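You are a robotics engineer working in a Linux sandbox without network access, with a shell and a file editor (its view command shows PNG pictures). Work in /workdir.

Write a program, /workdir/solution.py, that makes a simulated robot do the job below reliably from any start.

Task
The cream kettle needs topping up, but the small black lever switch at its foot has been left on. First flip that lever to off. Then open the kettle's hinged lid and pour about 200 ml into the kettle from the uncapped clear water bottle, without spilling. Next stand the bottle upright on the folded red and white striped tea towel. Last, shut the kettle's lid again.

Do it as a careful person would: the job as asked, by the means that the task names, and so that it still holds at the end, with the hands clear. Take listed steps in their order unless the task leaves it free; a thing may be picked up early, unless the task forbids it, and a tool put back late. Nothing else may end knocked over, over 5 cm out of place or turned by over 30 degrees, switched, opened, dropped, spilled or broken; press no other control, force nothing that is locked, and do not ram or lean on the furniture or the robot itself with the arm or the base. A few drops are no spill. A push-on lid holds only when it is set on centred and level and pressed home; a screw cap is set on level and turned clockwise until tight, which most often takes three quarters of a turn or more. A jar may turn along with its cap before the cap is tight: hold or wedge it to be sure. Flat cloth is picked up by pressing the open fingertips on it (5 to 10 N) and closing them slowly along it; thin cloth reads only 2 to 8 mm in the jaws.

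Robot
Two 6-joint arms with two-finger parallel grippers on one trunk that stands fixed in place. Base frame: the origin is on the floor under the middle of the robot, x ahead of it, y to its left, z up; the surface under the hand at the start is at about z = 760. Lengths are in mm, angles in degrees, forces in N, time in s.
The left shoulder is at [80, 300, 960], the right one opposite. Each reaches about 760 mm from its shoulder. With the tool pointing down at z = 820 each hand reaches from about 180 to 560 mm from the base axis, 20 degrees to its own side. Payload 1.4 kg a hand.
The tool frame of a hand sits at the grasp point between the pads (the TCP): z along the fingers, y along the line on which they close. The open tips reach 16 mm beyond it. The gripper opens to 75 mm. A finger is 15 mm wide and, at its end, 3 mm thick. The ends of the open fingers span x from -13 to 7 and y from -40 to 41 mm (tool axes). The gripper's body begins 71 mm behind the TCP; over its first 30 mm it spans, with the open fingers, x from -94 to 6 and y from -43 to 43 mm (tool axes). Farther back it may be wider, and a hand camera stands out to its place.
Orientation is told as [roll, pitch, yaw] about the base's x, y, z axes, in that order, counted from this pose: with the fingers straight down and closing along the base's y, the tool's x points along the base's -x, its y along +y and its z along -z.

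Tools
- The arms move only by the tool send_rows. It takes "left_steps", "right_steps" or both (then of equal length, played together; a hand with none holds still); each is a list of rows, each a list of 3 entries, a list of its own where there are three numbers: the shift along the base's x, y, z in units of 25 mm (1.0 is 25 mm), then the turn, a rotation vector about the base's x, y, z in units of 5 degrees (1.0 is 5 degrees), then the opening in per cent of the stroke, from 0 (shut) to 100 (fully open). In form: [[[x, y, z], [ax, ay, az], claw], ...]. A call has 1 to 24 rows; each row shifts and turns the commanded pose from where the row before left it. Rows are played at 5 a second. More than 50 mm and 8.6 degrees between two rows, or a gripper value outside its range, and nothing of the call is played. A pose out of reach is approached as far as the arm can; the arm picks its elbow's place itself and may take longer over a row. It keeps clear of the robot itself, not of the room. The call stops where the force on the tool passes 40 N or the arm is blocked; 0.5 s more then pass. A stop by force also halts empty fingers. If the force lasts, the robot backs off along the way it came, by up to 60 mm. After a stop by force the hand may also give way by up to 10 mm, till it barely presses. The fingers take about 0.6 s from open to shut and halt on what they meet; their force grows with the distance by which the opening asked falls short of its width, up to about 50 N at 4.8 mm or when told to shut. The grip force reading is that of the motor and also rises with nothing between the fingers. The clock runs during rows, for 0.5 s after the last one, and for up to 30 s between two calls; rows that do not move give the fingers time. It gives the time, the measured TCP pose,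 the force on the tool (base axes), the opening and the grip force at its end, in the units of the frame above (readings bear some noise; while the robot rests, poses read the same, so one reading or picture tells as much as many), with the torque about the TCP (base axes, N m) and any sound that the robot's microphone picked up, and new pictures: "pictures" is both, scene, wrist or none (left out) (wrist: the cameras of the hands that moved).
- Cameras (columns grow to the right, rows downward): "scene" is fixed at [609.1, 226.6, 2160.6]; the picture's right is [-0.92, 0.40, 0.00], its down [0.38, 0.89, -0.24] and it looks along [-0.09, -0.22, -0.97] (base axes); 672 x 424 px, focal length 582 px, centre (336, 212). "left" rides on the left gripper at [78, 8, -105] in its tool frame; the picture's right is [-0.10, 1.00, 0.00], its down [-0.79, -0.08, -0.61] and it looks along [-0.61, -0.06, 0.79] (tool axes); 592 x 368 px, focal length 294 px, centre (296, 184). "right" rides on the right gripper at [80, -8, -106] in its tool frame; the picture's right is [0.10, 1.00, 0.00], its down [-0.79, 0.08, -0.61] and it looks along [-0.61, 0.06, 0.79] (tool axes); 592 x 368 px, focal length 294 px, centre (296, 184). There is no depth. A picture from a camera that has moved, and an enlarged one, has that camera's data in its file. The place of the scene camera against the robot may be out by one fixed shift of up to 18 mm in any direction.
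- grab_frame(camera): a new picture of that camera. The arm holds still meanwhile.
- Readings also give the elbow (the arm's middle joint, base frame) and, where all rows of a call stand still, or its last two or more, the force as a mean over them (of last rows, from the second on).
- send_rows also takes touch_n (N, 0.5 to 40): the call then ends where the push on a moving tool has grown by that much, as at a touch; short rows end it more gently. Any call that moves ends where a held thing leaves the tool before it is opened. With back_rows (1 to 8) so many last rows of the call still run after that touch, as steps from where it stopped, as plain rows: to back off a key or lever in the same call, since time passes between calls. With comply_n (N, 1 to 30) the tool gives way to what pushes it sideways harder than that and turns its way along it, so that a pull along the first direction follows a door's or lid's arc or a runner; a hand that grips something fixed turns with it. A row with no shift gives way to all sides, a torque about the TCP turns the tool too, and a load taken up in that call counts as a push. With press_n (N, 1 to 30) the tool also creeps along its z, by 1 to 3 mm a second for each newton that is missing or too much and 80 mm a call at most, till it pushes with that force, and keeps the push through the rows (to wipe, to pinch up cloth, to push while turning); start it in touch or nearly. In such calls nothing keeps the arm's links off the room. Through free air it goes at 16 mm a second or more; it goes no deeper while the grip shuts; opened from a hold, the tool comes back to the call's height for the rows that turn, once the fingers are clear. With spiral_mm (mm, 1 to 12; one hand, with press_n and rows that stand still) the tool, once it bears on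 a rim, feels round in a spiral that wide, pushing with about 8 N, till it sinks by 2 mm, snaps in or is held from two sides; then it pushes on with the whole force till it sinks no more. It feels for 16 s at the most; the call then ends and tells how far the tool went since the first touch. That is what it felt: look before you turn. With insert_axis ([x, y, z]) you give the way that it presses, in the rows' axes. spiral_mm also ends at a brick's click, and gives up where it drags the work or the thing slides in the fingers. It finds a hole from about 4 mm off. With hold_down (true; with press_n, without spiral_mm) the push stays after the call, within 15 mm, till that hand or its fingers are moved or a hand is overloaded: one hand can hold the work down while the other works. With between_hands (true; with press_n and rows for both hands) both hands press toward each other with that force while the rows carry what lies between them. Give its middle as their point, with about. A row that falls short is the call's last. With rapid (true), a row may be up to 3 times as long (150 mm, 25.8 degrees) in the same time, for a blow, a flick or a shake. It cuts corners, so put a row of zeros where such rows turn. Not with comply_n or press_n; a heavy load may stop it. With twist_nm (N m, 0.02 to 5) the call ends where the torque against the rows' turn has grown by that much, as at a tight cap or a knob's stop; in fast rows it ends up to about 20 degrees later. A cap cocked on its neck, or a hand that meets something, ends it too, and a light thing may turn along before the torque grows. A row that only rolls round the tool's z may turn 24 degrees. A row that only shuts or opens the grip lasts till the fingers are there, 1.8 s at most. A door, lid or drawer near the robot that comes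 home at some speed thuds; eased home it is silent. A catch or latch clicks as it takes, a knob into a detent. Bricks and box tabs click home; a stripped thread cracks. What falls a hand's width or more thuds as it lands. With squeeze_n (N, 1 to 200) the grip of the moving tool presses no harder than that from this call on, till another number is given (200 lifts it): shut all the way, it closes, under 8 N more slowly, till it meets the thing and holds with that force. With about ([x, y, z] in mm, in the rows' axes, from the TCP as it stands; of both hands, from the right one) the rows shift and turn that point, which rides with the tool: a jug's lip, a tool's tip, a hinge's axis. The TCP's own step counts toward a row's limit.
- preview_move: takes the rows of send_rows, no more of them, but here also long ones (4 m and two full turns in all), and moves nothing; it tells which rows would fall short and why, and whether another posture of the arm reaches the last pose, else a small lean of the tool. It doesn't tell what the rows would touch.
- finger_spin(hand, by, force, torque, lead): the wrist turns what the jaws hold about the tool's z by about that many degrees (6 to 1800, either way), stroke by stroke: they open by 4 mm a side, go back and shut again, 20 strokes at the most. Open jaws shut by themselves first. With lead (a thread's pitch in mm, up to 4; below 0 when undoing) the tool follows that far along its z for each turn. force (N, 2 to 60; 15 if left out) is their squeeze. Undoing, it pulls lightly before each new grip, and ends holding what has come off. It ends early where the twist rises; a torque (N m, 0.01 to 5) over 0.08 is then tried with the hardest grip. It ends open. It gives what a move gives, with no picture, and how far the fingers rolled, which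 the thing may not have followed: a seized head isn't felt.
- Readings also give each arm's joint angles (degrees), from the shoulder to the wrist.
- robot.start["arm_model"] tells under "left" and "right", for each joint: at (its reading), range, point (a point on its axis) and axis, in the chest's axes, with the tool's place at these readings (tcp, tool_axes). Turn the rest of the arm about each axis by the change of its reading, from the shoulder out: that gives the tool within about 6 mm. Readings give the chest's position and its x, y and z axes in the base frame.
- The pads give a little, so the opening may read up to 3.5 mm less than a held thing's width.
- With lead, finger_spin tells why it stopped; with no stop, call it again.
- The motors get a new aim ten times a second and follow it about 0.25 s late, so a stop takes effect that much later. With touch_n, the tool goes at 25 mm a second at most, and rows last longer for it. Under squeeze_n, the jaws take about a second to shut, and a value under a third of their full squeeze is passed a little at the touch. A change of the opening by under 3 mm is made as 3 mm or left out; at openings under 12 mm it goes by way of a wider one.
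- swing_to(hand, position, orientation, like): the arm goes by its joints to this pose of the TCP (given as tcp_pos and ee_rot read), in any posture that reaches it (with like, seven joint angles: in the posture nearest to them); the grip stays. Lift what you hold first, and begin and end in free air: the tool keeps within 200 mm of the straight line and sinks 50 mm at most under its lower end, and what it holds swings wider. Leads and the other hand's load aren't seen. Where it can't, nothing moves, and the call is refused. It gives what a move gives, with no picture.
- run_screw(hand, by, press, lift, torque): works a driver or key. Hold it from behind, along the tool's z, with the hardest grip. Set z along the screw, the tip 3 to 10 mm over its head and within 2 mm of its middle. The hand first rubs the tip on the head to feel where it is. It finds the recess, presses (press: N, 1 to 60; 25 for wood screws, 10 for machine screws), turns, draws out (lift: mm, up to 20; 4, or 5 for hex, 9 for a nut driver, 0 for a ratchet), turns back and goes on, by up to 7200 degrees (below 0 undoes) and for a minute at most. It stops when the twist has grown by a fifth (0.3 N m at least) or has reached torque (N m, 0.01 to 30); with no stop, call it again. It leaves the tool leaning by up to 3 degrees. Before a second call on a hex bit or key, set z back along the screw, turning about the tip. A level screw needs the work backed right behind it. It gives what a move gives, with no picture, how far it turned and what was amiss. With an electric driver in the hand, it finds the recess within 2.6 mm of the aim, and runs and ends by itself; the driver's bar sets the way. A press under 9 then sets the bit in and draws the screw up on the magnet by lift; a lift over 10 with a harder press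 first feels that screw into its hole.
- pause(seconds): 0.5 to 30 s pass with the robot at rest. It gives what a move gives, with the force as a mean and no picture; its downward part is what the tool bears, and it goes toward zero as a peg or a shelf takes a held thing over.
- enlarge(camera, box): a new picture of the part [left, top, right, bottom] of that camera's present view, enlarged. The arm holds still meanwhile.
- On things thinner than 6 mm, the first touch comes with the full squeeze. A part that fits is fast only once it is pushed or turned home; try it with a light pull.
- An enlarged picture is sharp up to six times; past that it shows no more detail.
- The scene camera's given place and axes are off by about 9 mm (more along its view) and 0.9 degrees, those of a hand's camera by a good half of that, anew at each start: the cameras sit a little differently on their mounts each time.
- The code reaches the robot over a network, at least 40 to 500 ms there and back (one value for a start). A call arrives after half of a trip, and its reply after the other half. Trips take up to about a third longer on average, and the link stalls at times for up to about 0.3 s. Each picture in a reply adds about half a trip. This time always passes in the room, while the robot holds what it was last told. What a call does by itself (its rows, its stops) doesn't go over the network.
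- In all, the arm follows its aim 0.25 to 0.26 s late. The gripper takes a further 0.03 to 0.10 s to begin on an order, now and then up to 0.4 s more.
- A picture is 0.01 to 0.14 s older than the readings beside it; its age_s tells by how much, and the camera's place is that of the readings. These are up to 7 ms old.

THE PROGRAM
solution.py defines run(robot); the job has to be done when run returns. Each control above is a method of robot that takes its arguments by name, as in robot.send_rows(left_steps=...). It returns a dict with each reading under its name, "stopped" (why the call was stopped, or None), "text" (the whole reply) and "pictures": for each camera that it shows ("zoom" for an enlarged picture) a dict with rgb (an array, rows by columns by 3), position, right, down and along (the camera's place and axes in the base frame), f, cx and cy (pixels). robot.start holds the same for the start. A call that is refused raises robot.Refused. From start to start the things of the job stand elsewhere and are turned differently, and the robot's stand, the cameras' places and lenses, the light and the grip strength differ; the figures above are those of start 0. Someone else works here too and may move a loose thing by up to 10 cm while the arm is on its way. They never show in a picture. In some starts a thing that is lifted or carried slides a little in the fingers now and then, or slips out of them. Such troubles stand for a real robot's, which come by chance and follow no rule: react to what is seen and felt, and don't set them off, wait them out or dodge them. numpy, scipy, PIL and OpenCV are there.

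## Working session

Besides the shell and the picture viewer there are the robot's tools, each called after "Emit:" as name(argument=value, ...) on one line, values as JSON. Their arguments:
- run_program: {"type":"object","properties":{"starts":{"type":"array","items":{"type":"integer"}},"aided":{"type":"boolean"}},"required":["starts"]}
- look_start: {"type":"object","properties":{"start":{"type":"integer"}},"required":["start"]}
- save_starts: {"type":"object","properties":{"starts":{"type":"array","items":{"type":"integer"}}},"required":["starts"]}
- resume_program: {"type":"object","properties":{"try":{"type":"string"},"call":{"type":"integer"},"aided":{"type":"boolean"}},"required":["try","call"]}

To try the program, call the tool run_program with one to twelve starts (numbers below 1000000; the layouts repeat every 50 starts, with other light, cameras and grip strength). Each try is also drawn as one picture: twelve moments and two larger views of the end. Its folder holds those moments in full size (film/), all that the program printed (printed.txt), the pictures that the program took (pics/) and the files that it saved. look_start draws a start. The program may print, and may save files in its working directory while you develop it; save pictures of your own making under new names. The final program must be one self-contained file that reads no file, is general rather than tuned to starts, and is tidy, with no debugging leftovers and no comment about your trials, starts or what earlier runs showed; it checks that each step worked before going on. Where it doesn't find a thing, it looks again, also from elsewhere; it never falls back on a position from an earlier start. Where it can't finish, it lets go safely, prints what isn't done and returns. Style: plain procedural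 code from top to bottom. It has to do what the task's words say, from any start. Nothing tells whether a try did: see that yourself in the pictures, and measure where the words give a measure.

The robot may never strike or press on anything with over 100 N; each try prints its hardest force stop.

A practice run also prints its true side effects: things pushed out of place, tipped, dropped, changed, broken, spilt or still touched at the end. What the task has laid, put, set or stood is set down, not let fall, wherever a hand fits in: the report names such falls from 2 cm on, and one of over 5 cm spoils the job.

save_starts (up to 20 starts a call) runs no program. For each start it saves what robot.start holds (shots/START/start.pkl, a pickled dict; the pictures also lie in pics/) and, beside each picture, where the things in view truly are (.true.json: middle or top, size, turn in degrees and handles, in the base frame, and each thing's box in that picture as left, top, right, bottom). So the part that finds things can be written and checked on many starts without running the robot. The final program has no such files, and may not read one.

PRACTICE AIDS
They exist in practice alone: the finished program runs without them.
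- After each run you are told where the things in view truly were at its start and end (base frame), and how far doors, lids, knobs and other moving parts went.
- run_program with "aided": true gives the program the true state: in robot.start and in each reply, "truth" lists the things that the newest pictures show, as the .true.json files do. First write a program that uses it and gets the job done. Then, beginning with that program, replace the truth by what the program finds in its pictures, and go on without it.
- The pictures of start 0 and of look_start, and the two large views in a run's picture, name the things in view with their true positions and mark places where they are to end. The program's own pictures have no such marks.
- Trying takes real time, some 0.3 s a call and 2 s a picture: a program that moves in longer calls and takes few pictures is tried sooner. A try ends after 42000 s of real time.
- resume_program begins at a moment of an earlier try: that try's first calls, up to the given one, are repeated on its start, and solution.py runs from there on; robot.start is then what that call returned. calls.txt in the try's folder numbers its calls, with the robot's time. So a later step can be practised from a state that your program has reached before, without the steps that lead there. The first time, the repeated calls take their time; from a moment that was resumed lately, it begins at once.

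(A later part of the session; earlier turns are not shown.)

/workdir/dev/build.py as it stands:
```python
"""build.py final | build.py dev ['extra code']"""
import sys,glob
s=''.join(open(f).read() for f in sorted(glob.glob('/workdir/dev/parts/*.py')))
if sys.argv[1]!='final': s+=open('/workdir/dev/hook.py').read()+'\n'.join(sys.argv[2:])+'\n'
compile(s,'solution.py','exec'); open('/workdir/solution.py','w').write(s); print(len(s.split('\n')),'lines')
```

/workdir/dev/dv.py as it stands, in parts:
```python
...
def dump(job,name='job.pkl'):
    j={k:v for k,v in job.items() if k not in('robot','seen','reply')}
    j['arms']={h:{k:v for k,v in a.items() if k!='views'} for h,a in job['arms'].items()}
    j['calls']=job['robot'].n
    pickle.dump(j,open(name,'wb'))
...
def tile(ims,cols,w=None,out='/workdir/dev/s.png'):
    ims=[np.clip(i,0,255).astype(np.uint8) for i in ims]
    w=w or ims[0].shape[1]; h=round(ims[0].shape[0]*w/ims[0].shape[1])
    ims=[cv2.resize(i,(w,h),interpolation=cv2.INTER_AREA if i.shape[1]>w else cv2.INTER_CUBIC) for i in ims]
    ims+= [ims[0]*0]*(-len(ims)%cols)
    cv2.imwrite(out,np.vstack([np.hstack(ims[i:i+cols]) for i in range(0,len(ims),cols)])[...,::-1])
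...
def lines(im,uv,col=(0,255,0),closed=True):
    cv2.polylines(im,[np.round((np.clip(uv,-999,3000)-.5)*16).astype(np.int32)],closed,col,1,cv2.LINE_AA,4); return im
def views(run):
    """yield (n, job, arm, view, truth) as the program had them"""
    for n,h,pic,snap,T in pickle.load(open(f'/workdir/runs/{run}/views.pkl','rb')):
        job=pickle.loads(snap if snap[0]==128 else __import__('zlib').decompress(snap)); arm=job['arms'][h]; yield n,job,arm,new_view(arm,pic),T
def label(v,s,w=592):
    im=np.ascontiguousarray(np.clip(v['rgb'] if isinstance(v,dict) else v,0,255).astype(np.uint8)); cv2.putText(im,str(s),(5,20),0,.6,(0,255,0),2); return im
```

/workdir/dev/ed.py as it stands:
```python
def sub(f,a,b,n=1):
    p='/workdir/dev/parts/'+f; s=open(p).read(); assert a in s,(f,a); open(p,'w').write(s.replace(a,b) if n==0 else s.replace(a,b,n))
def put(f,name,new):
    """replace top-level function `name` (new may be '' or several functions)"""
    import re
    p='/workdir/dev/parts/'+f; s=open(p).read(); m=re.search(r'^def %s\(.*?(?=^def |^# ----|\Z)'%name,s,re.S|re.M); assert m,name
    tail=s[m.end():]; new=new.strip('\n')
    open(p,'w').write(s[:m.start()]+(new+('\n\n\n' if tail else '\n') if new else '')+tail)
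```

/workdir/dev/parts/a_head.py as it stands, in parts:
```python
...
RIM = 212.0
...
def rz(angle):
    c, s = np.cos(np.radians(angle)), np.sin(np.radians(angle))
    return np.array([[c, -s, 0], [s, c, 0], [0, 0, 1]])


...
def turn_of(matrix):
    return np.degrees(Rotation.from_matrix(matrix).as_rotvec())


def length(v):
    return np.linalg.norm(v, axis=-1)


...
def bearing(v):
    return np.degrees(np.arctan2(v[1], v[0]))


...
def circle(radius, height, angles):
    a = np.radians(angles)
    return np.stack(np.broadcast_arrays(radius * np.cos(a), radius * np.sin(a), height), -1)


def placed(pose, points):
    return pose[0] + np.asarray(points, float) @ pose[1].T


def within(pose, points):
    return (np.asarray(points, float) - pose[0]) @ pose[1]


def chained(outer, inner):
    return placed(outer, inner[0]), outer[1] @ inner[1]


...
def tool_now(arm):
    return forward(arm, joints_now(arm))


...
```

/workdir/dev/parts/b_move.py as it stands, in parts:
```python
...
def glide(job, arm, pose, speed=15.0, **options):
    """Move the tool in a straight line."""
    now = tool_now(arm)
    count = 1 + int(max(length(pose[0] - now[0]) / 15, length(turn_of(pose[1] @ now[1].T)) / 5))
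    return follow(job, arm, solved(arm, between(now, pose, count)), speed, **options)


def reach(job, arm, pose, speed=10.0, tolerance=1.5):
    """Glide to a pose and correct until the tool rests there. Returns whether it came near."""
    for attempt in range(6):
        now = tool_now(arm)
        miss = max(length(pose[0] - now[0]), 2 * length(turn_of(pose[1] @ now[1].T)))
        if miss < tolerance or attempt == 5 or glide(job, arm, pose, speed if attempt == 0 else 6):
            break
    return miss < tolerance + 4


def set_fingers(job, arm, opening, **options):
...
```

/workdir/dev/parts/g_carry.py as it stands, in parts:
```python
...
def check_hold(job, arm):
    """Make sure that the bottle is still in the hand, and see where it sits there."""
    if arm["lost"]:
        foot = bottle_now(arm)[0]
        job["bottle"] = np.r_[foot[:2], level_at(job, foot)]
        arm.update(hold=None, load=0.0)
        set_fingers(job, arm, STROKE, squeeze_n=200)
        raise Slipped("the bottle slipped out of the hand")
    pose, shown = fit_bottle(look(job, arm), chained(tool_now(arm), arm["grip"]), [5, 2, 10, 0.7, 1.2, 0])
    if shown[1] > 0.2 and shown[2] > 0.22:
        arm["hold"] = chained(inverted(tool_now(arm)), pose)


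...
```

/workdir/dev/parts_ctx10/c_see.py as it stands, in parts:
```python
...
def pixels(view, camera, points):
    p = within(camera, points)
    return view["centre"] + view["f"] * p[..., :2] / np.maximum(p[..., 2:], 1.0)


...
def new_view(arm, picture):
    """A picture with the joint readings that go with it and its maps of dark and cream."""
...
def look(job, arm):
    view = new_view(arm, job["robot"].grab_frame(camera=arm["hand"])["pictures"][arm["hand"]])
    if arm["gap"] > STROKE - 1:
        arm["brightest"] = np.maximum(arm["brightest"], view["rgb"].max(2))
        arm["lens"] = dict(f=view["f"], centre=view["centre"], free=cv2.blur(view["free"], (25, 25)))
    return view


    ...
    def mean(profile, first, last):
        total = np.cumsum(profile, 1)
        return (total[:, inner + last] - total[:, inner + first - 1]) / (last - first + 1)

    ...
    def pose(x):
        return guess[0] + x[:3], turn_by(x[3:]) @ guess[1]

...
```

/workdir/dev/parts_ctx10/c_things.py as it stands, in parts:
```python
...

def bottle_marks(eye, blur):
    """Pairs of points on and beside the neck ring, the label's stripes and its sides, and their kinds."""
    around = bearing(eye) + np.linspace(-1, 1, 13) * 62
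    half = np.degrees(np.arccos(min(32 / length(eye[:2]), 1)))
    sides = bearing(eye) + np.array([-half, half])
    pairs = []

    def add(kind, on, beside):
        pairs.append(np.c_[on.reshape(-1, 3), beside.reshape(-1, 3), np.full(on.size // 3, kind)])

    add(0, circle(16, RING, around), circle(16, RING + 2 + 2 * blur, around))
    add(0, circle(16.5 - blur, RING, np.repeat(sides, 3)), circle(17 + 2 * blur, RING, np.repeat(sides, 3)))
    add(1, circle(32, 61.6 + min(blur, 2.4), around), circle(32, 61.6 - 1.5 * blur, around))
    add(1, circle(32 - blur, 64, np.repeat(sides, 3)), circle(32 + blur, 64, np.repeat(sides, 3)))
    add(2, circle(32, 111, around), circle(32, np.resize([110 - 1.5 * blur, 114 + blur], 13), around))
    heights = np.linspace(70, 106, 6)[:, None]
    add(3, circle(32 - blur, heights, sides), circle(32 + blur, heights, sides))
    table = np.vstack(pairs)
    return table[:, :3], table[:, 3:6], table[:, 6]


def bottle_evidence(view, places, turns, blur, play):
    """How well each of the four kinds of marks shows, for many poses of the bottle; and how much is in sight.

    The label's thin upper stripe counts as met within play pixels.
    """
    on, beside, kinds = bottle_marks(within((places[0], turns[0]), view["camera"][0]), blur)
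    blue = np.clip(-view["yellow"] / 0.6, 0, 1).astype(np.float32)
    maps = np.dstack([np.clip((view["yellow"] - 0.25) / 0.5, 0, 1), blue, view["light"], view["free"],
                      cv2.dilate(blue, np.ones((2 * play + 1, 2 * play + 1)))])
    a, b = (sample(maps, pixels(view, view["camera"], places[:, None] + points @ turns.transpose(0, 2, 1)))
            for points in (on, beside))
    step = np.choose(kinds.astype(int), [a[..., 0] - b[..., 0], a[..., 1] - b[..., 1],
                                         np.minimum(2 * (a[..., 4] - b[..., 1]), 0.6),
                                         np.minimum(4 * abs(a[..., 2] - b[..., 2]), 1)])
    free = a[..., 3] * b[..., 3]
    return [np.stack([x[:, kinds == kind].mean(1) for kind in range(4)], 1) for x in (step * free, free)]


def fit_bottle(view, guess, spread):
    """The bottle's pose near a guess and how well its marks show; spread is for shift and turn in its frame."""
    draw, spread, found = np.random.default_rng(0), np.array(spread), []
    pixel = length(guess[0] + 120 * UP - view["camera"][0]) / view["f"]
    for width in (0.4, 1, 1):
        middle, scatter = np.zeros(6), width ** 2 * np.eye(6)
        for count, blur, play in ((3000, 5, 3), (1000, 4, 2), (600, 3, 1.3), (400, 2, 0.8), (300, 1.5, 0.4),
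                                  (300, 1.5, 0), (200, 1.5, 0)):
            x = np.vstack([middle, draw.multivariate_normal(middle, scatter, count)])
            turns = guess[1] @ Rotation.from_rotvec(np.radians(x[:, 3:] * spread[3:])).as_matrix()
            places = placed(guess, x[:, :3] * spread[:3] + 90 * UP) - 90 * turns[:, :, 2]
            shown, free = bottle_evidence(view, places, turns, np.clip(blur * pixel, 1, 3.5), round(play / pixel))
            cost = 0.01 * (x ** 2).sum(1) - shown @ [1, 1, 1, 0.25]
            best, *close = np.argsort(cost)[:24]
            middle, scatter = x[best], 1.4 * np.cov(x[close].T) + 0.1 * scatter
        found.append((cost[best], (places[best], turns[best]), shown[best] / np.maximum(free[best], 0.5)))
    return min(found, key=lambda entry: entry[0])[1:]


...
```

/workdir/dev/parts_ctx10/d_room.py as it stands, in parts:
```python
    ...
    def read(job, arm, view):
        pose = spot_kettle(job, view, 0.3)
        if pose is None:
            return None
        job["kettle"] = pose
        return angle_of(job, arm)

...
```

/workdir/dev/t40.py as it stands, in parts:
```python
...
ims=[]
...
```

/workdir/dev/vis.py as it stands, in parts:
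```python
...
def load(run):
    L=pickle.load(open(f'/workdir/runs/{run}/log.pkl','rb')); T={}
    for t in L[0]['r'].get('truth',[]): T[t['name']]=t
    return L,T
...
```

```bash
cd /workdir/dev && export OMP_NUM_THREADS=1 && cat > t99.py <<'E'
from dv import *
run=sys.argv[1]; ns=list(map(int,sys.argv[2:])); ims=[]
for n,h,pic,snap,T in pickle.load(open(f'/workdir/runs/{run}/views.pkl','rb')):
    if n not in ns: continue
    job=pickle.loads(__import__('zlib').decompress(snap)); arm=job['arms'][h]; v=new_view(arm,pic)
    p,shown=fit_bottle(v,(job['bottle'],np.eye(3)),[12,12,8,.5,.5,0]); im=label(v,f"{n} {h}")
    print(n,arm['read'],p[0]-job['bottle'],np.degrees(p[1][:2,2]),shown.round(2).tolist(),arm['offsets'],arm['flex'].round(2).tolist())
    a=np.arange(0,360,10)
    for P,c in((p,(0,255,0)),((job['bottle'],np.eye(3)),(255,0,0))):
        for r,z in((32,0),(32,61.6),(32,111),(16,198)): lines(im,pixels(v,v['camera'],placed(P,circle(r,z,a))),c)
    lines(im,pixels(v,v['camera'],placed(job['kettle'],circle(60,RIM,a))),(0,200,255)); lines(im,pixels(v,v['camera'],placed(job['kettle'],circle(89.5,0,a))),(0,200,255))
    ims.append(im)
tile(ims,2,592)
E
python3 t99.py 045_start95 91 97 186 192; grep -h sight_bottle /workdir/runs/0[23]*/out.txt | grep Berr | sed -E 's/.*sight_bottle //' | awk '{gsub(/[\[\]]/," "); d=sqrt($3*$3+$4*$4); if (d>7||$1=="False") print}' | head -30
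```

```text
97 [-33.2  11.  156.6 -54.2 -30.2  13.5] [ 11.5 -21.6   9.2] [0.  0.1] [0.0, 0.41999998688697815, 0.23999999463558197, 0.5199999809265137] [-0.  -0.4  0.1 -0.3 -0.2 -1.2] [0.0, 0.03, 0.05, 0.16, 0.2, 0.0]
186 [-33.   11.7 156.3 -54.7 -30.5  13.7] [ 10.3 -20.7   9.7] [-0.1  0.1] [0.0, 0.4300000071525574, 0.23000000417232513, 0.5299999713897705] [-0.  -0.4  0.1 -0.3 -0.2 -1.2] [0.0, 0.03, 0.05, 0.16, 0.2, 0.0]
192 [-39.8  21.3 143.9 -53.1 -24.3  10.4] [-2.4  4.4  0.7] [0.3 0.1] [0.0, 0.44999998807907104, 0.15000000596046448, 0.6800000071525574] [-0.  -0.4  0.1 -0.3 -0.2 -1.2] [0.0, 0.03, 0.05, 0.16, 0.2, 0.0]
True Berr  5.9 4.9 3.7  tilt 0.0/0
True Berr  3.  6.5 2.1  tilt 0.0/0
True Berr  6.7 5.2 5.   tilt 0.0/0
True Berr  6.1 4.9 4.3  tilt 0.0/0
True Berr  7.2 5.8 4.   tilt 0.0/0
True Berr  4.8 9.1 4.4  tilt 0.0/0
True Berr  2.7 8.9 3.1  tilt 0.0/0
False Berr  2.7 8.9 3.1  tilt 0.0/0
True Berr  4.5 9.7 4.5  tilt 0.0/0
True Berr  3.2 9.5 3.5  tilt 0.0/0
True Berr   4.1 10.3  4.8  tilt 0.0/0
True Berr  2.4 7.1 2.2  tilt 0.0/0
True Berr  -7.5  4.3  7.4  tilt 0.0/0
True Berr  -8.   3.5  7.6  tilt 0.0/0
True Berr  -6.6  4.5  7.9  tilt 0.0/0
True Berr  -6.9  6.6  7.5  tilt 0.0/0
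True Berr  -6.9  6.1  7.7  tilt 0.0/0
True Berr  -5.7  6.6  8.6  tilt 0.0/0
False Berr  -89.9 -97.3  74.5  tilt 0.0/90
True Berr  5.7 4.5 5.3  tilt 0.0/0
True Berr  6.6 5.1 4.9  tilt 0.0/0
True Berr   5.3  4.7 -1.1  tilt 0.0/0
True Berr  1.6 6.9 6.   tilt 0.0/0
True Berr  0.7 7.3 4.8  tilt 0.0/0
True Berr  1.7 8.8 4.8  tilt 0.0/0
True Berr  1.7 8.2 5.1  tilt 0.0/0
False Berr   9.6 34.8 12.6  tilt 0.0/0
True Berr  -6.5  7.   6.8  tilt 0.0/0
True Berr  -7.5  5.5  7.   tilt 0.0/0
True Berr  -5.2  6.7  7.3  tilt 0.0/0
```

View /workdir/dev/s.png

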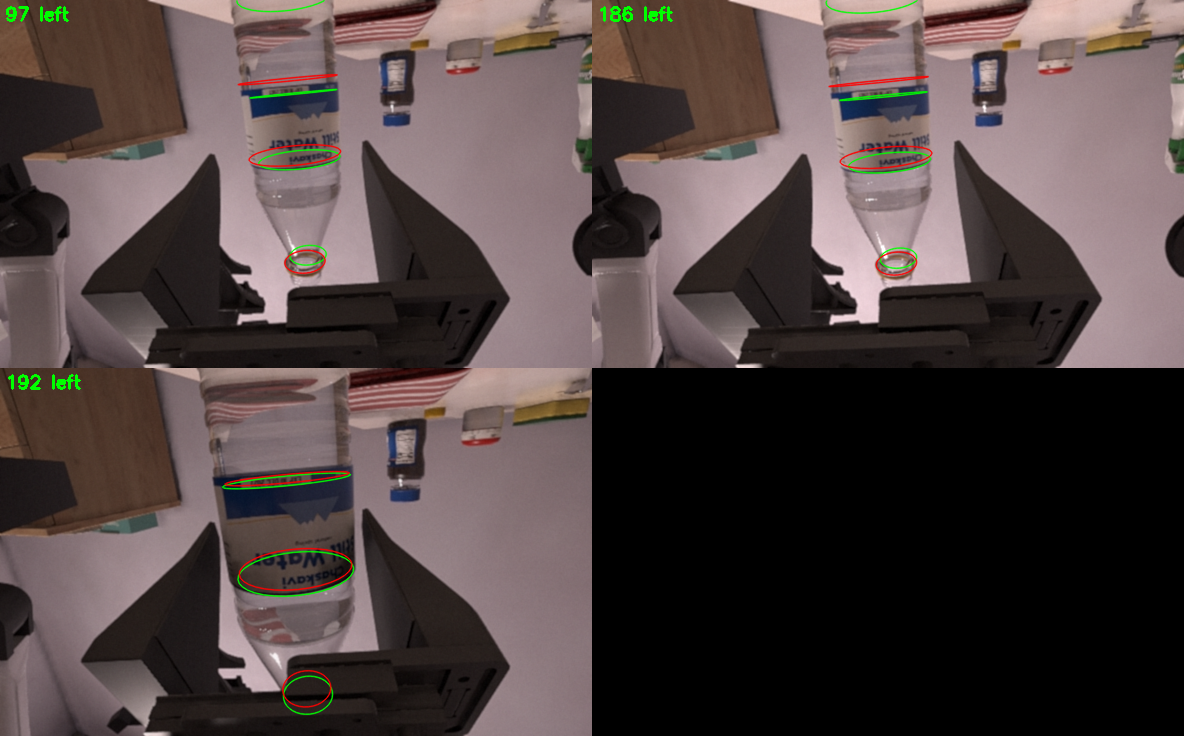

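```bash
cd /workdir/dev && export OMP_NUM_THREADS=1 && cat > t100.py <<'E'
from dv import *
run=sys.argv[1]; ns=list(map(int,sys.argv[2:])); ims=[]
for n,h,pic,snap,T in pickle.load(open(f'/workdir/runs/{run}/views.pkl','rb')):
    if n not in ns: continue
    job=pickle.loads(__import__('zlib').decompress(snap)); arm=job['arms'][h]; v=new_view(arm,pic)
    true=np.array([354,-28,760.])
    for sp in ([12,12,8,.5,.5,0],[3,3,3,.5,.5,0],[1.5,1.5,2,.5,.5,0]):
        p,shown=fit_bottle(v,(true+[0,0,2],np.eye(3)),sp)
        print(n,p[0]-true,np.degrees(p[1][:2,2]),(100*shown).round(),round(float(shown@[1,1,1,.25]),2))
    im=label(v,f"{n} {h}"); a=np.arange(0,360,10)
    blue=np.clip(-v['yellow']/.6,0,1)
    for I in (im,np.dstack([blue*255]*3).astype(np.uint8)):
        ims.append(cv2.resize(I[50:290,180:400],None,fx=2,fy=2,interpolation=cv2.INTER_CUBIC))
tile(ims,4,400)
E
python3 t100.py 045_start95 97 192
```

```text
97 [ 11.  -21.4   9. ] [-0.1 -0. ] [ 0. 42. 23. 53.] 0.78
97 [ 1.9 -4.   3.8] [-0.1 -0.2] [ 0. 37. 27. 45.] 0.75
97 [ 1.  -2.2  3.4] [-0.  -0.1] [ 0. 34. 25. 44.] 0.7
192 [ 1.4 -4.7  4.2] [-0.2  0.3] [  0.  46.  23. 100.] 0.94
192 [ 1.3 -4.   4. ] [-0.3  0.1] [  0.  45.  23. 100.] 0.94
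192 [ 1.1 -3.3  3.8] [-0.2 -0. ] [  0.  44.  23. 100.] 0.92
```

View /workdir/dev/s.png

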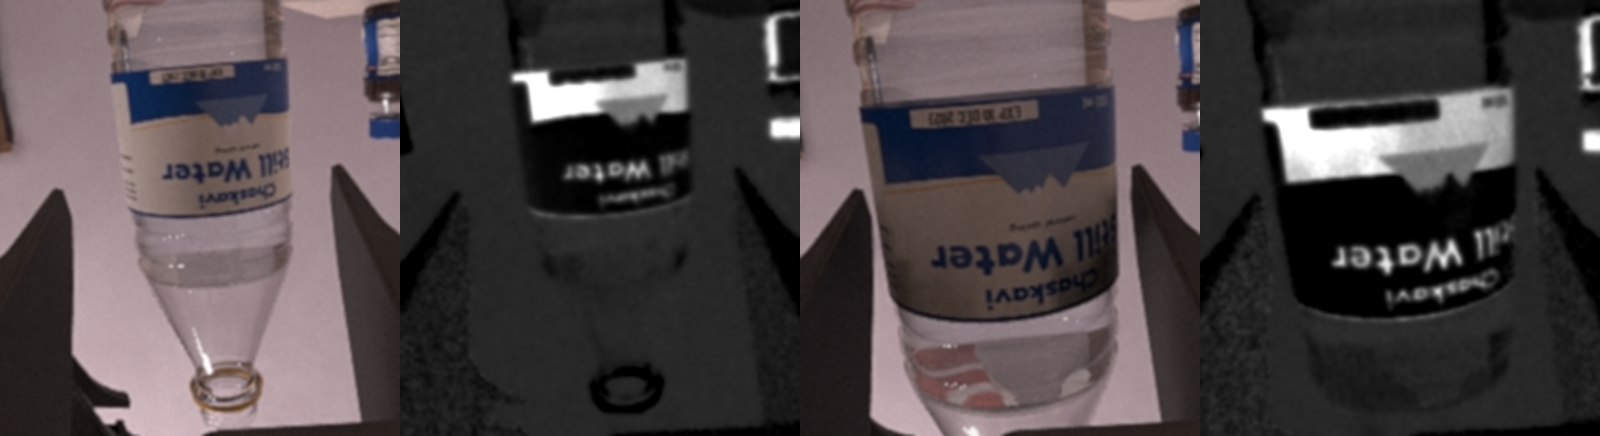

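```bash
cd /workdir/dev && export OMP_NUM_THREADS=1 && python3 - <<'E'
from ed import *
sub('c_things.py','''    The label's thin upper stripe counts as met within play pixels.
''','''    The label's thin upper stripe counts as met within play pixels. Blue beyond its lower edge counts against it.
''')
sub('c_things.py','''    step = np.choose(kinds.astype(int), [a[..., 0] - b[..., 0], a[..., 1] - b[..., 1],
''','''    step = np.choose(kinds.astype(int), [a[..., 0] - b[..., 0],
                                         a[..., 1] - np.maximum(b[..., 1], 2.5 * b[..., 1] - 0.6),
''')
put('b_move.py','reach','''
def reach(job, arm, pose, speed=10.0, tolerance=1.5):
    """Glide to a pose and correct, ever less fussily, until the tool rests there. Returns whether it came near."""
    for attempt, extra in enumerate((0, 0, 0, 1, 2, 3, 4, 4)):
        now = tool_now(arm)
        miss = max(length(pose[0] - now[0]), 2 * length(turn_of(pose[1] @ now[1].T)))
        if miss < tolerance + extra or attempt == 7 or glide(job, arm, pose, speed if attempt == 0 else 6):
            break
    return miss < tolerance + 4
''')
E
cat > t101.py <<'E'
from dv import *
import re,zlib
old={}
for f in sorted(glob.glob('/workdir/dev/parts_ctx10/*.py')): exec(open(f).read(),old)
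for d in sorted(sum([glob.glob('/workdir/runs/'+p+'*') for p in sys.argv[1:]],[])):
    if not os.path.exists(d+'/views.pkl'): continue
    calls={int(n):k for n,k in re.findall(r'-\s*(\d+)\s+\d+ (sight_bottle|check_hold)',open(d+'/out.txt').read())}
    for n,h,pic,snap,T in pickle.load(open(d+'/views.pkl','rb')):
        if n not in calls: continue
        job=pickle.loads(snap if snap[0]==128 else zlib.decompress(snap)); arm=job['arms'][h]; v=new_view(arm,pic)
        if calls[n]=='sight_bottle': g,sp=(job['bottle'],np.eye(3)),[12,12,8,.5,.5,0]
        else: g,sp=chained(tool_now(arm),arm['grip']),[5,2,10,.7,1.2,0]
        (p0,s0),(p1,s1)=old['fit_bottle'](v,g,sp),fit_bottle(v,g,sp)
        m=lambda p:placed(p,[0,0,90])
        print(d[14:],n,calls[n][:5],f"diff {length(m(p0)-m(p1)):.1f}",'old',(m(p0)-m(g)).round(),(100*s0).round(),'new',(m(p1)-m(g)).round(),(100*s1).round(),flush=True)
E
(python3 t101.py 035 036 045 > r1.txt 2>&1 &) ; python3 t101.py 043 044 > r2.txt 2>&1; sleep 20; cat r1.txt r2.txt | wc -l; cat r1.txt r2.txt | awk '$5>2' | cut -c1-170
```

```text
212
045_start95 97 sight diff 20.0 old [ 12. -21.   9.] [ 0. 42. 24. 52.] new [ 2. -5.  4.] [ 0. 38. 27. 45.]
045_start95 126 sight diff 20.2 old [ 11. -21.   9.] [ 0. 45. 22. 52.] new [ 1. -4.  4.] [ 0. 37. 26. 44.]
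045_start95 156 sight diff 16.2 old [ 11. -22.  10.] [ 0. 44. 23. 52.] new [ 5. -8.  5.] [ 0. 23. 25. 36.]
045_start95 186 sight diff 16.9 old [ 10. -21.  10.] [ 0. 43. 23. 53.] new [ 2. -6.  5.] [ 0. 34. 25. 46.]
045_start95 189 sight diff 14.7 old [-3.  4. -1.] [ 0. 47. 23. 70.] new [-9. 16. -6.] [ 0. 43. 27. 69.]
045_start95 192 sight diff 11.5 old [-2.  4.  1.] [ 0. 45. 15. 68.] new [-7. 13. -5.] [  0.  46.  24. 100.]
045_start95 200 check diff 6.4 old [ 1. -2.  1.] [ 0. 38. 50. 48.] new [ 1. -2. -5.] [ 0. 46. 41. 67.]
045_start95 247 sight diff 17.2 old [ 3. -0.  3.] [ 0. 46. 35. 53.] new [-9. 11. -1.] [ 0. 31. 37. 61.]
043_start53 168 sight diff 4.0 old [ 0. -0. -0.] [ 0. 40. 45. 83.] new [1. 4. 1.] [ 0. 32. 40. 55.]
043_start53 248 sight diff 16.4 old [  4. -16.   2.] [ 0. 39. 54. 57.] new [ 1. -0. -0.] [ 0. 28. 55. 50.]
043_start82 223 check diff 10.7 old [ 6. -4.  5.] [ 0. 39. 59. 14.] new [-2. -0. -1.] [ 0. 31. 59. 18.]
043_start82 241 check diff 11.3 old [ 6. -4.  5.] [ 0. 39. 59. 16.] new [-3.  0. -1.] [ 0. 33. 59. 19.]
043_start82 261 check diff 11.2 old [ 6. -4.  4.] [ 0. 38. 58. 17.] new [-3.  0. -2.] [ 0. 33. 57. 18.]
043_start82 280 check diff 11.2 old [ 6. -4.  5.] [ 0. 40. 55. 15.] new [-3. -0. -1.] [ 0. 34. 55. 20.]
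044_start86 206 sight diff 12.7 old [7. 9. 7.] [ 0. 30. 31. 55.] new [-0.  0.  0.] [ 0. 28. 34. 97.]
044_start86 213 check diff 5.3 old [4. 4. 6.] [ 0. 35. 54.  7.] new [5. 4. 1.] [ 0. 26. 48. 33.]
044_start86 215 check diff 5.2 old [4. 3. 6.] [ 0. 35. 58. 15.] new [5. 4. 1.] [ 0. 33. 47. 33.]
044_start86 251 check diff 5.5 old [ 1.  1. -1.] [ 0. 37. 60. 66.] new [ 3.  1. -6.] [ 0. 50. 38. 67.]
044_start86 271 check diff 5.6 old [ 1.  1. -1.] [ 0. 37. 60. 65.] new [ 3.  1. -6.] [ 0. 51. 38. 67.]
044_start88 212 check diff 13.6 old [10.  4.  9.] [ 0. 33. 59.  0.] new [-1.  2.  2.] [ 0. 34. 55. 17.]
044_start88 227 check diff 13.4 old [10.  3.  8.] [ 0. 35. 60.  0.] new [-2.  2.  1.] [ 0. 34. 56. 17.]
044_start88 248 check diff 6.0 old [9. 4. 8.] [ 0. 34. 58.  0.] new [10.  2.  2.] [ 0. 42. 43. 27.]
```

```bash
cd /workdir/dev && export OMP_NUM_THREADS=1 && cat r1.txt r2.txt | tr -d '[]' | awk '{d=sqrt($15*$15+$16*$16); if (d>4.5 || $17>3 || $17<-4 || $19<27 || $20<24) print}' | cut -d' ' -f1-3,4- | sed -E 's/old.*new//' | cut -c1-100 | grep -c . ; cat r1.txt r2.txt | grep check | tr -d '[]' | awk '{d=sqrt($15*$15+$16*$16); if (d>4.5 || $17>3 || $17<-4 || $19<27 || $20<24) print}' | sed -E 's/old.*new//' | cut -c1-100; cat > t102.py <<'E'
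from dv import *
ims=[]
for item in sys.argv[1:]:
  run,ns=item.split(':'); ns=list(map(int,ns.split(',')))
  for n,h,pic,snap,T in pickle.load(open(f'/workdir/runs/{run}/views.pkl','rb')):
    if n not in ns: continue
    job=pickle.loads(__import__('zlib').decompress(snap)); arm=job['arms'][h]; v=new_view(arm,pic); g=chained(tool_now(arm),arm['grip'])
    p,shown=fit_bottle(v,g,[5,2,10,.7,1.2,0]); im=label(v,f"{run} {n} {h}")
    a=np.arange(0,360,10)
    for P,c in((p,(0,255,0)),(g,(255,0,0))):
        for r,z in((32,61.6),(32,111)): lines(im,pixels(v,v['camera'],placed(P,circle(r,z,a))),c)
    ims.append(im)
tile(ims,2,592)
E
python3 t102.py 044_start88:212,248 044_start86:213,251
```

```text
59
035_start5 247 check diff 0.0   1. -2. -5.  0. 49. 50. 35.
045_start95 198 check diff 1.0  -1. -3. -6.  0. 40. 33. 82.
045_start95 200 check diff 6.4   1. -2. -5.  0. 46. 41. 67.
045_start95 215 check diff 1.4   1. -2. -5.  0. 48. 39. 66.
045_start95 233 check diff 0.5   1. -2. -5.  0. 48. 41. 67.
045_start95 238 check diff 0.5   1. -3. -5.  0. 40. 41. 67.
043_start53 213 check diff 0.0   7. -3. -1.  0. 36. 58.  8.
043_start53 231 check diff 0.0   8. -3. -7.  0. 33. 60. 38.
043_start53 240 check diff 0.0  -0. -9. -7.  0. 36. 59. 28.
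043_start53 316 check diff 0.2  -1.  4.  6.  0. 39. 50. 35.
043_start82 285 check diff 0.3   5. -5.  5.  0. 25. 59. 11.
044_start86 213 check diff 5.3  5. 4. 1.  0. 26. 48. 33.
044_start86 215 check diff 5.2  5. 4. 1.  0. 33. 47. 33.
044_start86 231 check diff 0.3  4. 3. 6.  0. 23. 59. 17.
044_start86 251 check diff 5.5   3.  1. -6.  0. 50. 38. 67.
044_start86 271 check diff 5.6   3.  1. -6.  0. 51. 38. 67.
044_start86 277 check diff 0.2   2.  3. -6.  0. 59. 39. 67.
044_start88 248 check diff 6.0  10.  2.  2.  0. 42. 43. 27.
044_start88 254 check diff 0.0  3. 9. 2.  0. 45. 37. 33.
```

View /workdir/dev/s.png

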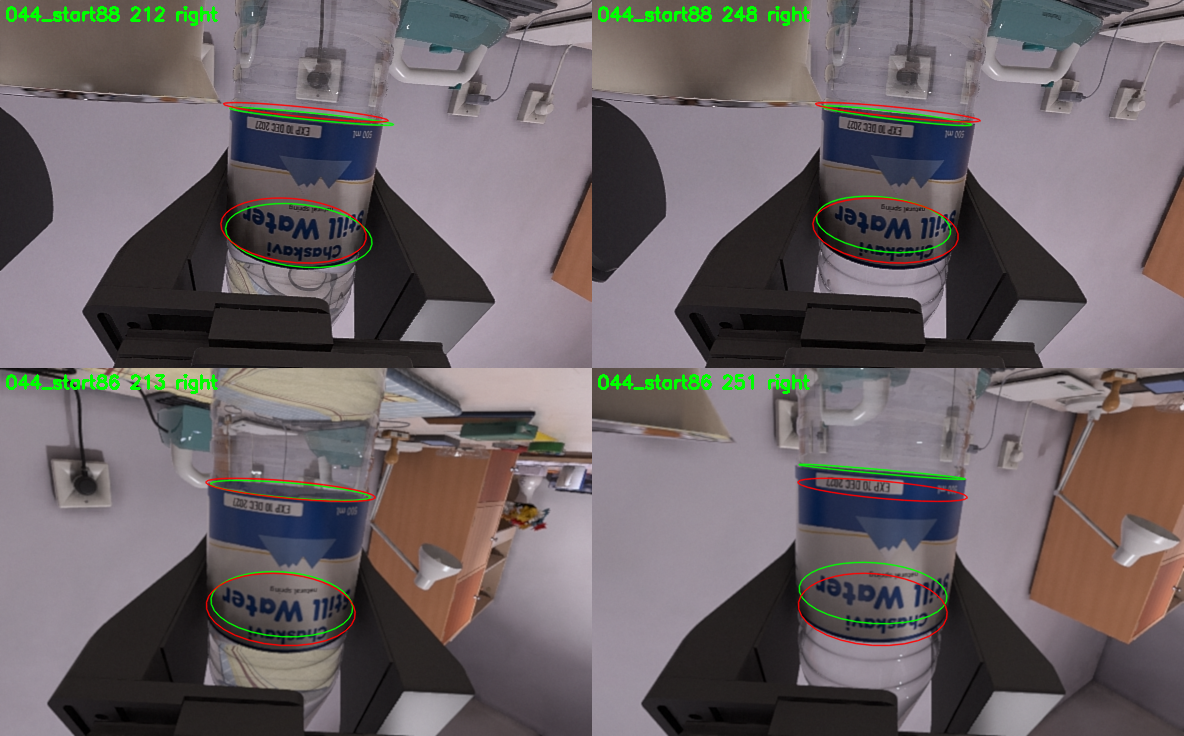

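```bash
cd /workdir/dev && export OMP_NUM_THREADS=1 && python3 - <<'E'
import json,glob,collections
c=collections.Counter()
for f in glob.glob('/workdir/shots/*/pics/*scene.true.json'):
    j=json.load(open(f)); j=j if isinstance(j,list) else j.get('things',j.get('truth'))
    for t in j:
        if t['name']=='water bottle': c[tuple(t['size'])]+=1
print(c)
E
cat > t103.py <<'E'
from dv import *
import re,zlib
out=[]
for d in sorted(sum([glob.glob('/workdir/runs/'+p+'*') for p in ('035','036','043','044','045')],[])):
    if not os.path.exists(d+'/views.pkl'): continue
    calls={int(n):k for n,k in re.findall(r'-\s*(\d+)\s+\d+ (sight_bottle|check_hold)',open(d+'/out.txt').read())}
    for n,h,pic,snap,T in pickle.load(open(d+'/views.pkl','rb')):
        if n not in calls: continue
        job=pickle.loads(snap if snap[0]==128 else zlib.decompress(snap)); arm=job['arms'][h]
        g=(job['bottle'],np.eye(3)) if calls[n]=='sight_bottle' else chained(tool_now(arm),arm['grip'])
        out.append((d[14:],n,calls[n][:5],{k:v for k,v in arm.items() if k not in('lens',)},pic,g))
pickle.dump(out,open('bviews.pkl','wb')); print(len(out))
E
python3 t103.py; cat > t104.py <<'E'
from dv import *
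import inspect
B=pickle.load(open('bviews.pkl','rb')); seen=set(); S=[]
for b in B:
    if b[2]=='check' and b[0] not in seen: seen.add(b[0]); S.append(b)
S=S[int(sys.argv[1])::2]
src=open('parts/c_things.py').read(); src=src[src.index('def bottle_marks'):src.index('def bottle_evidence')]
V=[new_view(b[3],b[4]) for b in S]
for R,top in ((32,0),(31,0),(30,0),(32,2),(32,4),(33,3)):
    exec(src.replace('32',str(R)).replace('111',str(111+top)).replace('110',str(110+top)).replace('114',str(114+top)),fit_bottle.__globals__)
    res=[]
    for b,v in zip(S,V):
        p,s=fit_bottle(v,b[5],[5,2,10,.7,1.2,0]); res.append(np.r_[within(b[5],placed(p,[0,0,90]))-[0,0,90],turn_of(b[5][1].T@p[1])[:2],100*s])
    print(R,top,np.median(res,0),np.std(res,0)[:5],round(np.mean(np.array(res)[:,5:]@[1,1,1,.25]),1),flush=True)
E
(python3 t104.py 0 > r1b.txt &); python3 t104.py 1; sleep 5; cat r1b.txt
```

```text
Counter({(64.0, 64.0, 213.0): 56})
212
32 0 [-0.7  1.1  0.9  0.  -0.7  0.  39.6 53.8 16.7] [2.4 1.5 0.8 0.4 0.4] 95.7
31 0 [-1.2  0.3  1.2  0.1 -0.7  0.  41.6 56.7 17.1] [2.2 1.  1.8 0.4 0.5] 101.3
30 0 [-1.6 -0.3  1.2  0.2 -1.   0.  47.2 57.7 30.4] [1.7 0.7 1.  0.4 0.7] 109.0
32 2 [ 3.5 -0.   1.3  0.1 -1.   0.  43.  57.  28.8] [1.9 1.1 0.8 0.4 0.5] 104.4
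32 4 [ 6.6  0.3  1.4  0.  -0.4  0.  47.9 54.8 31.7] [2.1 0.9 0.9 0.4 0.7] 106.4
33 3 [10.7  0.5  1.6  0.4 -0.3  0.  47.1 54.  30.9] [2.3 1.3 1.2 0.6 0.7] 105.2
32 0 [-0.9  1.3  0.2 -0.1 -1.   0.  41.6 54.9 14.6] [1.2 1.8 1.9 0.5 0.7] 98.3
31 0 [-0.9  0.3  0.6 -0.1 -1.1  0.  44.8 59.1 18.8] [1.  1.  2.1 0.5 0.7] 105.3
30 0 [-2.4  0.2  0.2  0.1 -1.1  0.  50.9 59.6 31.3] [2.2 0.5 1.9 0.3 0.6] 114.8
32 2 [ 3.3  0.9  1.1 -0.  -1.4  0.  46.2 59.4 26.8] [2.2 1.  1.9 0.3 0.4] 109.3
32 4 [ 6.2  0.7  1.1  0.2 -0.7  0.  51.9 56.8 31.7] [2.2 0.9 2.1 0.2 0.6] 112.0
33 3 [10.   1.1  1.4 -0.  -0.6  0.  51.5 59.3 30.4] [2.2 1.1 2.2 0.3 0.5] 111.6
```

```bash
cd /workdir/dev && export OMP_NUM_THREADS=1 && cat > t104.py <<'E'
from dv import *
B=pickle.load(open('bviews.pkl','rb')); kind=sys.argv[1]; which=int(sys.argv[2]); by={}
for b in B:
    if b[2]==kind: by.setdefault(b[0],[]).append(b)
S=[l[which] for k,l in by.items() if len(l)>which and '045' not in k]
src=open('parts/c_things.py').read(); src=src[src.index('def bottle_marks'):src.index('def bottle_evidence')]
V=[new_view(b[3],b[4]) for b in S]
for R,top in eval(sys.argv[3]):
    exec(src.replace('32',str(R)).replace('111',str(111+top)).replace('110',str(110+top)).replace('114',str(114+top)),fit_bottle.__globals__)
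    res=[]
    for b,v in zip(S,V):
        g=b[5] if kind=='check' else (b[5][0],rz(bearing(b[5][0]-v['camera'][0])))
        p,s=fit_bottle(v,g,[5,2,10,.7,1.2,0] if kind=='check' else [5,5,5,.5,.5,0]); res.append(np.r_[within(g,placed(p,[0,0,90]))-[0,0,90],turn_of(g[1].T@p[1])[:2],100*s])
    print(kind,R,top,np.median(res,0),np.std(res,0)[:5],round(np.mean(np.array(res)[:,5:]@[1,1,1,.25]),1),flush=True)
E
(python3 t104.py check 0 "((30,0),(29.5,0),(29,0),(28.5,0),(28,0))" > r1b.txt &); python3 t104.py sight 2 "((33,0),(32,0),(31.5,0),(31,0),(30,0))"; sleep 8; cat r1b.txt
```

```text
sight 33 0 [ 1.4 -0.3  0.3  0.1 -0.2  0.  51.2 40.6 84.3] [0.7 0.6 0.5 0.2 0.1] 107.4
sight 32 0 [-0.2 -0.2  0.1  0.1 -0.1  0.  53.1 41.7 86. ] [0.7 0.6 0.5 0.2 0.2] 111.2
sight 31.5 0 [-1.2 -0.2 -0.1  0.1 -0.1  0.  52.8 41.1 84.6] [0.7 0.6 0.5 0.3 0.2] 109.6
sight 31 0 [-2.3 -0.2 -0.3  0.1  0.   0.  51.1 38.  77.1] [0.7 0.7 0.6 0.3 0.2] 105.5
sight 30 0 [-2.8 -0.5 -0.1  0.2 -0.1  0.  50.  35.7 53.1] [1.  1.2 0.6 0.3 0.2] 97.5
check 30 0 [-2.2 -0.2  0.9  0.1 -1.   0.  49.6 58.7 30.7] [1.4 0.7 1.1 0.4 0.6] 112.2
check 29.5 0 [-3.  -0.3  1.   0.3 -1.   0.  54.  58.9 30.5] [1.5 0.5 1.2 0.3 0.7] 114.1
check 29 0 [-4.1 -0.3  0.5  0.1 -0.6  0.  54.3 58.9 30.4] [1.6 0.6 1.2 0.2 0.6] 114.7
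check 28.5 0 [-4.8 -0.4  0.2  0.1 -0.4  0.  55.7 59.2 25.9] [1.7 0.6 1.2 0.4 0.6] 114.9
check 28 0 [-5.8 -0.2  0.2  0.1 -0.3  0.  55.8 58.6 22.7] [1.8 1.2 1.2 0.4 0.7] 112.0
```

```bash
cd /workdir/dev && export OMP_NUM_THREADS=1 && python3 - <<'E'
from ed import *
sub('c_things.py','''def fit_bottle(view, guess, spread):
    """The bottle's pose near a guess and how well its marks show; spread is for shift and turn in its frame."""
''','''def fit_bottle(view, guess, spread, squash=(1, 1, 1)):
    """The bottle's pose near a guess, and how well its marks show.

    spread is for shift and turn in the bottle's frame; squash is what a grip does to its sizes.
    """
''')
sub('c_things.py','''            shown, free = bottle_evidence(view, places, turns, np.clip(blur * pixel, 1, 3.5), round(play / pixel))
''','''            shown, free = bottle_evidence(view, places, turns * squash, np.clip(blur * pixel, 1, 3.5),
                                          round(play / pixel))
''')
E
cat > t105.py <<'E'
from dv import *
B=[b for b in pickle.load(open('bviews.pkl','rb')) if b[2]=='check'][int(sys.argv[1])::4]
V=[new_view(b[3],b[4]) for b in B]
for kx,add in eval(sys.argv[2]):
    res=[]
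    for b,v in zip(B,V):
        g=b[5]; sy=(b[3]['gap']+add)/64
        p,s=fit_bottle(v,g,[5,2,10,.7,1.2,0],(sy**-kx,sy,1)); res.append(np.r_[within(g,placed(p,[0,0,90]))-[0,0,90],turn_of(g[1].T@p[1])[:2],100*s])
    print(kx,add,np.median(res,0),np.std(res,0)[:5],round(np.mean(np.array(res)[:,5:]@[1,1,1,.25]),1),flush=True)
E
A="((0,0),(0,1.5),(0,-1.5),(.5,0),(1,0))"; (python3 t105.py 0 "$A" > r1b.txt &); python3 t105.py 2 "$A"; sleep 8; cat r1b.txt
```

```text
0 0 [-1.8 -0.2 -0.4  0.1 -0.4  0.  52.4 57.7 19.3] [3.4 1.1 2.6 0.4 0.5] 109.8
0 1.5 [-1.9 -0.2 -0.5  0.1 -0.6  0.  53.8 59.  29. ] [3.2 0.5 2.4 0.5 0.6] 115.0
0 -1.5 [-2.4 -0.4 -0.3  0.2 -0.4  0.  48.7 54.  12.1] [3.3 1.1 2.7 0.4 0.7] 103.0
0.5 0 [-0.3 -0.3 -0.2  0.2 -0.5  0.  49.7 54.9 15.6] [3.2 1.  2.7 0.4 0.6] 105.5
1 0 [ 1.9 -0.  -0.3  0.1 -0.5  0.  47.4 51.5 13.8] [3.1 1.2 2.7 0.5 0.7] 99.6
0 0 [-2.5 -0.2 -0.9 -0.  -0.3  0.  52.5 57.3 21.9] [3.1 1.1 2.2 0.4 0.7] 111.0
0 1.5 [-2.4 -0.3 -0.8  0.  -0.6  0.  53.7 59.5 26.9] [3.  0.5 2.2 0.4 0.7] 116.8
0 -1.5 [-3.   0.2 -0.8  0.  -0.3  0.  48.1 54.4 12.9] [3.  1.1 2.1 0.4 0.7] 104.0
0.5 0 [-0.7 -0.  -0.5 -0.1 -0.3  0.  51.  54.1 18.9] [3.  1.1 2.2 0.5 0.6] 106.5
1 0 [ 1.3  0.1 -0.5 -0.  -0.7  0.  47.6 52.4 15.7] [2.8 1.2 2.1 0.5 0.8] 101.2
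```

```bash
cd /workdir/dev && export OMP_NUM_THREADS=1 && A="((0,2.5),(0,3.5),(.5,2.5),(-.5,2.5))"; (python3 t105.py 0 "$A" > r1b.txt &); python3 t105.py 2 "$A"; sleep 8; cat r1b.txt; cat > t106.py <<'E'
from dv import *
B=[b for b in pickle.load(open('bviews.pkl','rb')) if b[2]=='check']; by={}
for b in B: by.setdefault(b[0],[]).append(b)
for k,l in list(by.items())[int(sys.argv[1])::2]:
    o=[]
    for b in l:
        g=b[5]; p,s=fit_bottle(new_view(b[3],b[4]),g,[5,2,10,.7,1.2,0],(1,(b[3]['gap']+2.5)/64,1)); x=within(g,placed(p,[0,0,90]))-[0,0,90]
        o.append(f"{x[0]:.0f},{x[1]:.0f},{x[2]:.0f}/{turn_of(g[1].T@p[1])[1]:.1f}({100*s[1]:.0f} {100*s[2]:.0f})")
    print(k,' '.join(o),flush=True)
E
(python3 t106.py 0 > r1b.txt &); python3 t106.py 1; sleep 10; cat r1b.txt
```

```text
0 2.5 [-1.4 -0.2 -0.4 -0.1 -0.9  0.  52.9 59.3 31.8] [3.  0.5 2.4 0.4 0.6] 115.2
0 3.5 [-1.1 -0.2 -0.1 -0.1 -1.3  0.  51.9 58.7 32.4] [2.9 0.7 2.4 0.4 0.7] 114.0
0.5 2.5 [-0.5 -0.  -0.4 -0.1 -0.8  0.  53.6 59.1 30.3] [3.  0.5 2.4 0.4 0.6] 114.9
-0.5 2.5 [-2.4 -0.3 -0.2 -0.2 -0.9  0.  52.7 59.3 32.7] [3.  0.6 2.4 0.5 0.7] 115.0
0 2.5 [-2.1 -0.3 -0.7 -0.  -0.7  0.  54.3 59.4 33. ] [3.  0.6 2.1 0.4 0.6] 117.4
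0 3.5 [-1.4 -0.2 -0.2 -0.  -1.   0.  52.7 58.3 33.3] [2.7 0.8 2.  0.4 0.5] 116.3
0.5 2.5 [-1.2 -0.2 -0.8 -0.1 -0.8  0.  54.2 59.4 31.2] [2.9 0.6 2.  0.4 0.6] 117.3
-0.5 2.5 [-2.9 -0.3 -0.6 -0.1 -0.6  0.  53.9 59.8 33.3] [2.9 0.6 1.9 0.4 0.5] 117.2
035_start18 -1,1,1/-1.5(57 40) -1,0,1/-1.3(58 39) -1,0,1/-1.2(56 37) -2,0,0/-0.6(57 52)
035_start24 -2,1,-0/-0.7(53 59) -2,1,0/-0.8(55 60) -2,1,-0/-1.5(55 59) -3,0,-1/-0.5(56 59)
035_start8 1,0,1/-1.5(50 57) 1,1,1/-1.6(50 60) 1,1,1/-1.4(44 59) 1,0,1/-1.7(48 56)
036_start29 -2,-1,-1/-0.4(55 57) -3,-1,-0/-0.7(55 57) -2,-1,-0/-0.7(54 44) -3,-1,-1/-0.4(53 50)
036_start31 2,-1,4/-2.2(46 59) 2,-1,4/-2.1(46 55) 1,-1,2/-1.6(64 59) -3,-1,-2/-0.6(62 60) -3,-1,-2/-0.6(66 59)
043_start25 -0,-0,2/-1.0(48 56) -3,0,-3/-1.4(61 59) -4,0,-4/-1.1(63 60) -4,0,-4/-1.2(63 60)
043_start39 -0,-0,2/-0.2(42 59) -0,-0,2/-0.4(41 58) -1,-1,2/0.1(42 55) -1,-0,1/-0.6(42 59) -1,0,1/-0.7(48 59)
043_start53 2,-1,2/0.2(36 56) 2,-1,2/0.5(38 55) 7,0,-1/-0.7(36 59) 7,-1,-7/0.3(35 59) 8,0,-7/-0.1(35 60) 1,1,3/0.3(48 57)
044_start67 3,-0,1/0.1(40 55) 2,-0,-0/-0.1(38 60) 2,0,-0/-0.5(38 60) 1,-0,-1/0.1(43 60) 1,-0,-1/0.2(43 60) 1,-0,-2/0.4(45 60)
044_start86 -3,-1,0/-1.4(33 55) -4,-1,-0/-1.1(34 59) -4,-1,-0/-0.6(33 57) -8,-1,-7/-1.4(50 60) -8,-1,-7/-0.9(50 60) -7,-1,-6/-1.6(59 60)
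044_start94 -2,-0,-1/0.0(57 59) -2,-1,-1/-0.0(57 58) -2,-0,-0/-0.7(59 58) -3,-1,-1/0.3(56 57) -2,-0,-1/0.2(52 55)
035_start14 -2,-1,1/-0.5(54 60) -2,-1,1/-0.6(57 59) -2,-1,0/-0.4(53 60) -2,-1,0/-1.0(51 59)
035_start23 -2,-0,-1/-0.5(55 60) -2,-0,-0/-0.7(57 59) -2,-0,-0/-0.7(54 60) -1,-0,-0/-0.3(55 59)
035_start5 -1,-1,-1/-0.4(54 53) -2,-0,-1/-0.7(56 55) -1,-0,-2/-1.5(60 52) -4,-0,-5/-0.5(64 60)
036_start27 -2,0,-0/-0.9(56 60) -1,0,-0/-0.5(59 60) -3,0,-1/-1.1(60 60) -5,0,-3/-0.7(59 60)
036_start30 -1,-1,-0/-0.2(57 60) -1,-1,-1/-0.2(56 60) -1,-0,-1/-0.2(56 60) 0,-1,0/-1.0(53 60)
036_start40 -1,0,-1/-0.2(47 60) -1,0,-1/-0.7(52 60) -1,0,-1/-0.5(49 60) -1,0,-1/0.1(51 59)
043_start34 0,0,3/-1.8(54 58) -0,0,3/-1.6(53 59) -5,1,-1/-0.2(62 60) -6,1,-2/0.0(62 60)
043_start48 0,0,1/-0.4(49 43) -1,0,1/-0.0(49 53) -3,-1,1/-1.4(55 42) -3,-1,1/-1.6(55 44)
043_start82 -2,-0,-1/-1.5(42 60) -2,0,-1/-1.2(41 60) -3,-0,-1/-1.0(41 60) -3,-1,-2/-0.9(42 60) -2,-0,-1/-1.0(31 60)
044_start83 -1,0,0/-0.6(58 60) -1,1,0/-1.0(63 60) -1,1,0/-0.7(63 60) -3,1,-1/-0.9(63 60) -3,0,-1/-0.4(62 59) -3,1,-1/-0.4(61 60)
044_start88 -1,0,1/-1.5(48 60) -1,0,2/-1.8(46 60) -1,0,2/-1.7(45 60) -1,0,1/-1.6(44 57) -1,0,1/-1.6(50 60)
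045_start95 -9,-0,-6/-0.2(43 47) -8,-0,-5/-1.2(46 51) -9,-0,-6/-1.1(49 53) -9,-0,-6/-0.7(49 50) -9,-0,-5/-1.1(41 48)
```

```bash
cd /workdir/dev && export OMP_NUM_THREADS=1 && python3 - <<'E'
from ed import *
sub('g_carry.py','''    pose, shown = fit_bottle(look(job, arm), chained(tool_now(arm), arm["grip"]), [5, 2, 10, 0.7, 1.2, 0])
''','''    pose, shown = fit_bottle(look(job, arm), chained(tool_now(arm), arm["grip"]), [5, 2, 10, 0.7, 1.2, 0],
                             squash=(1, (arm["gap"] + 2) / 64, 1))
''')
E
python3 build.py dev "RESUME=('044_start94','shut_lid')"
```

```text
1880 lines
```

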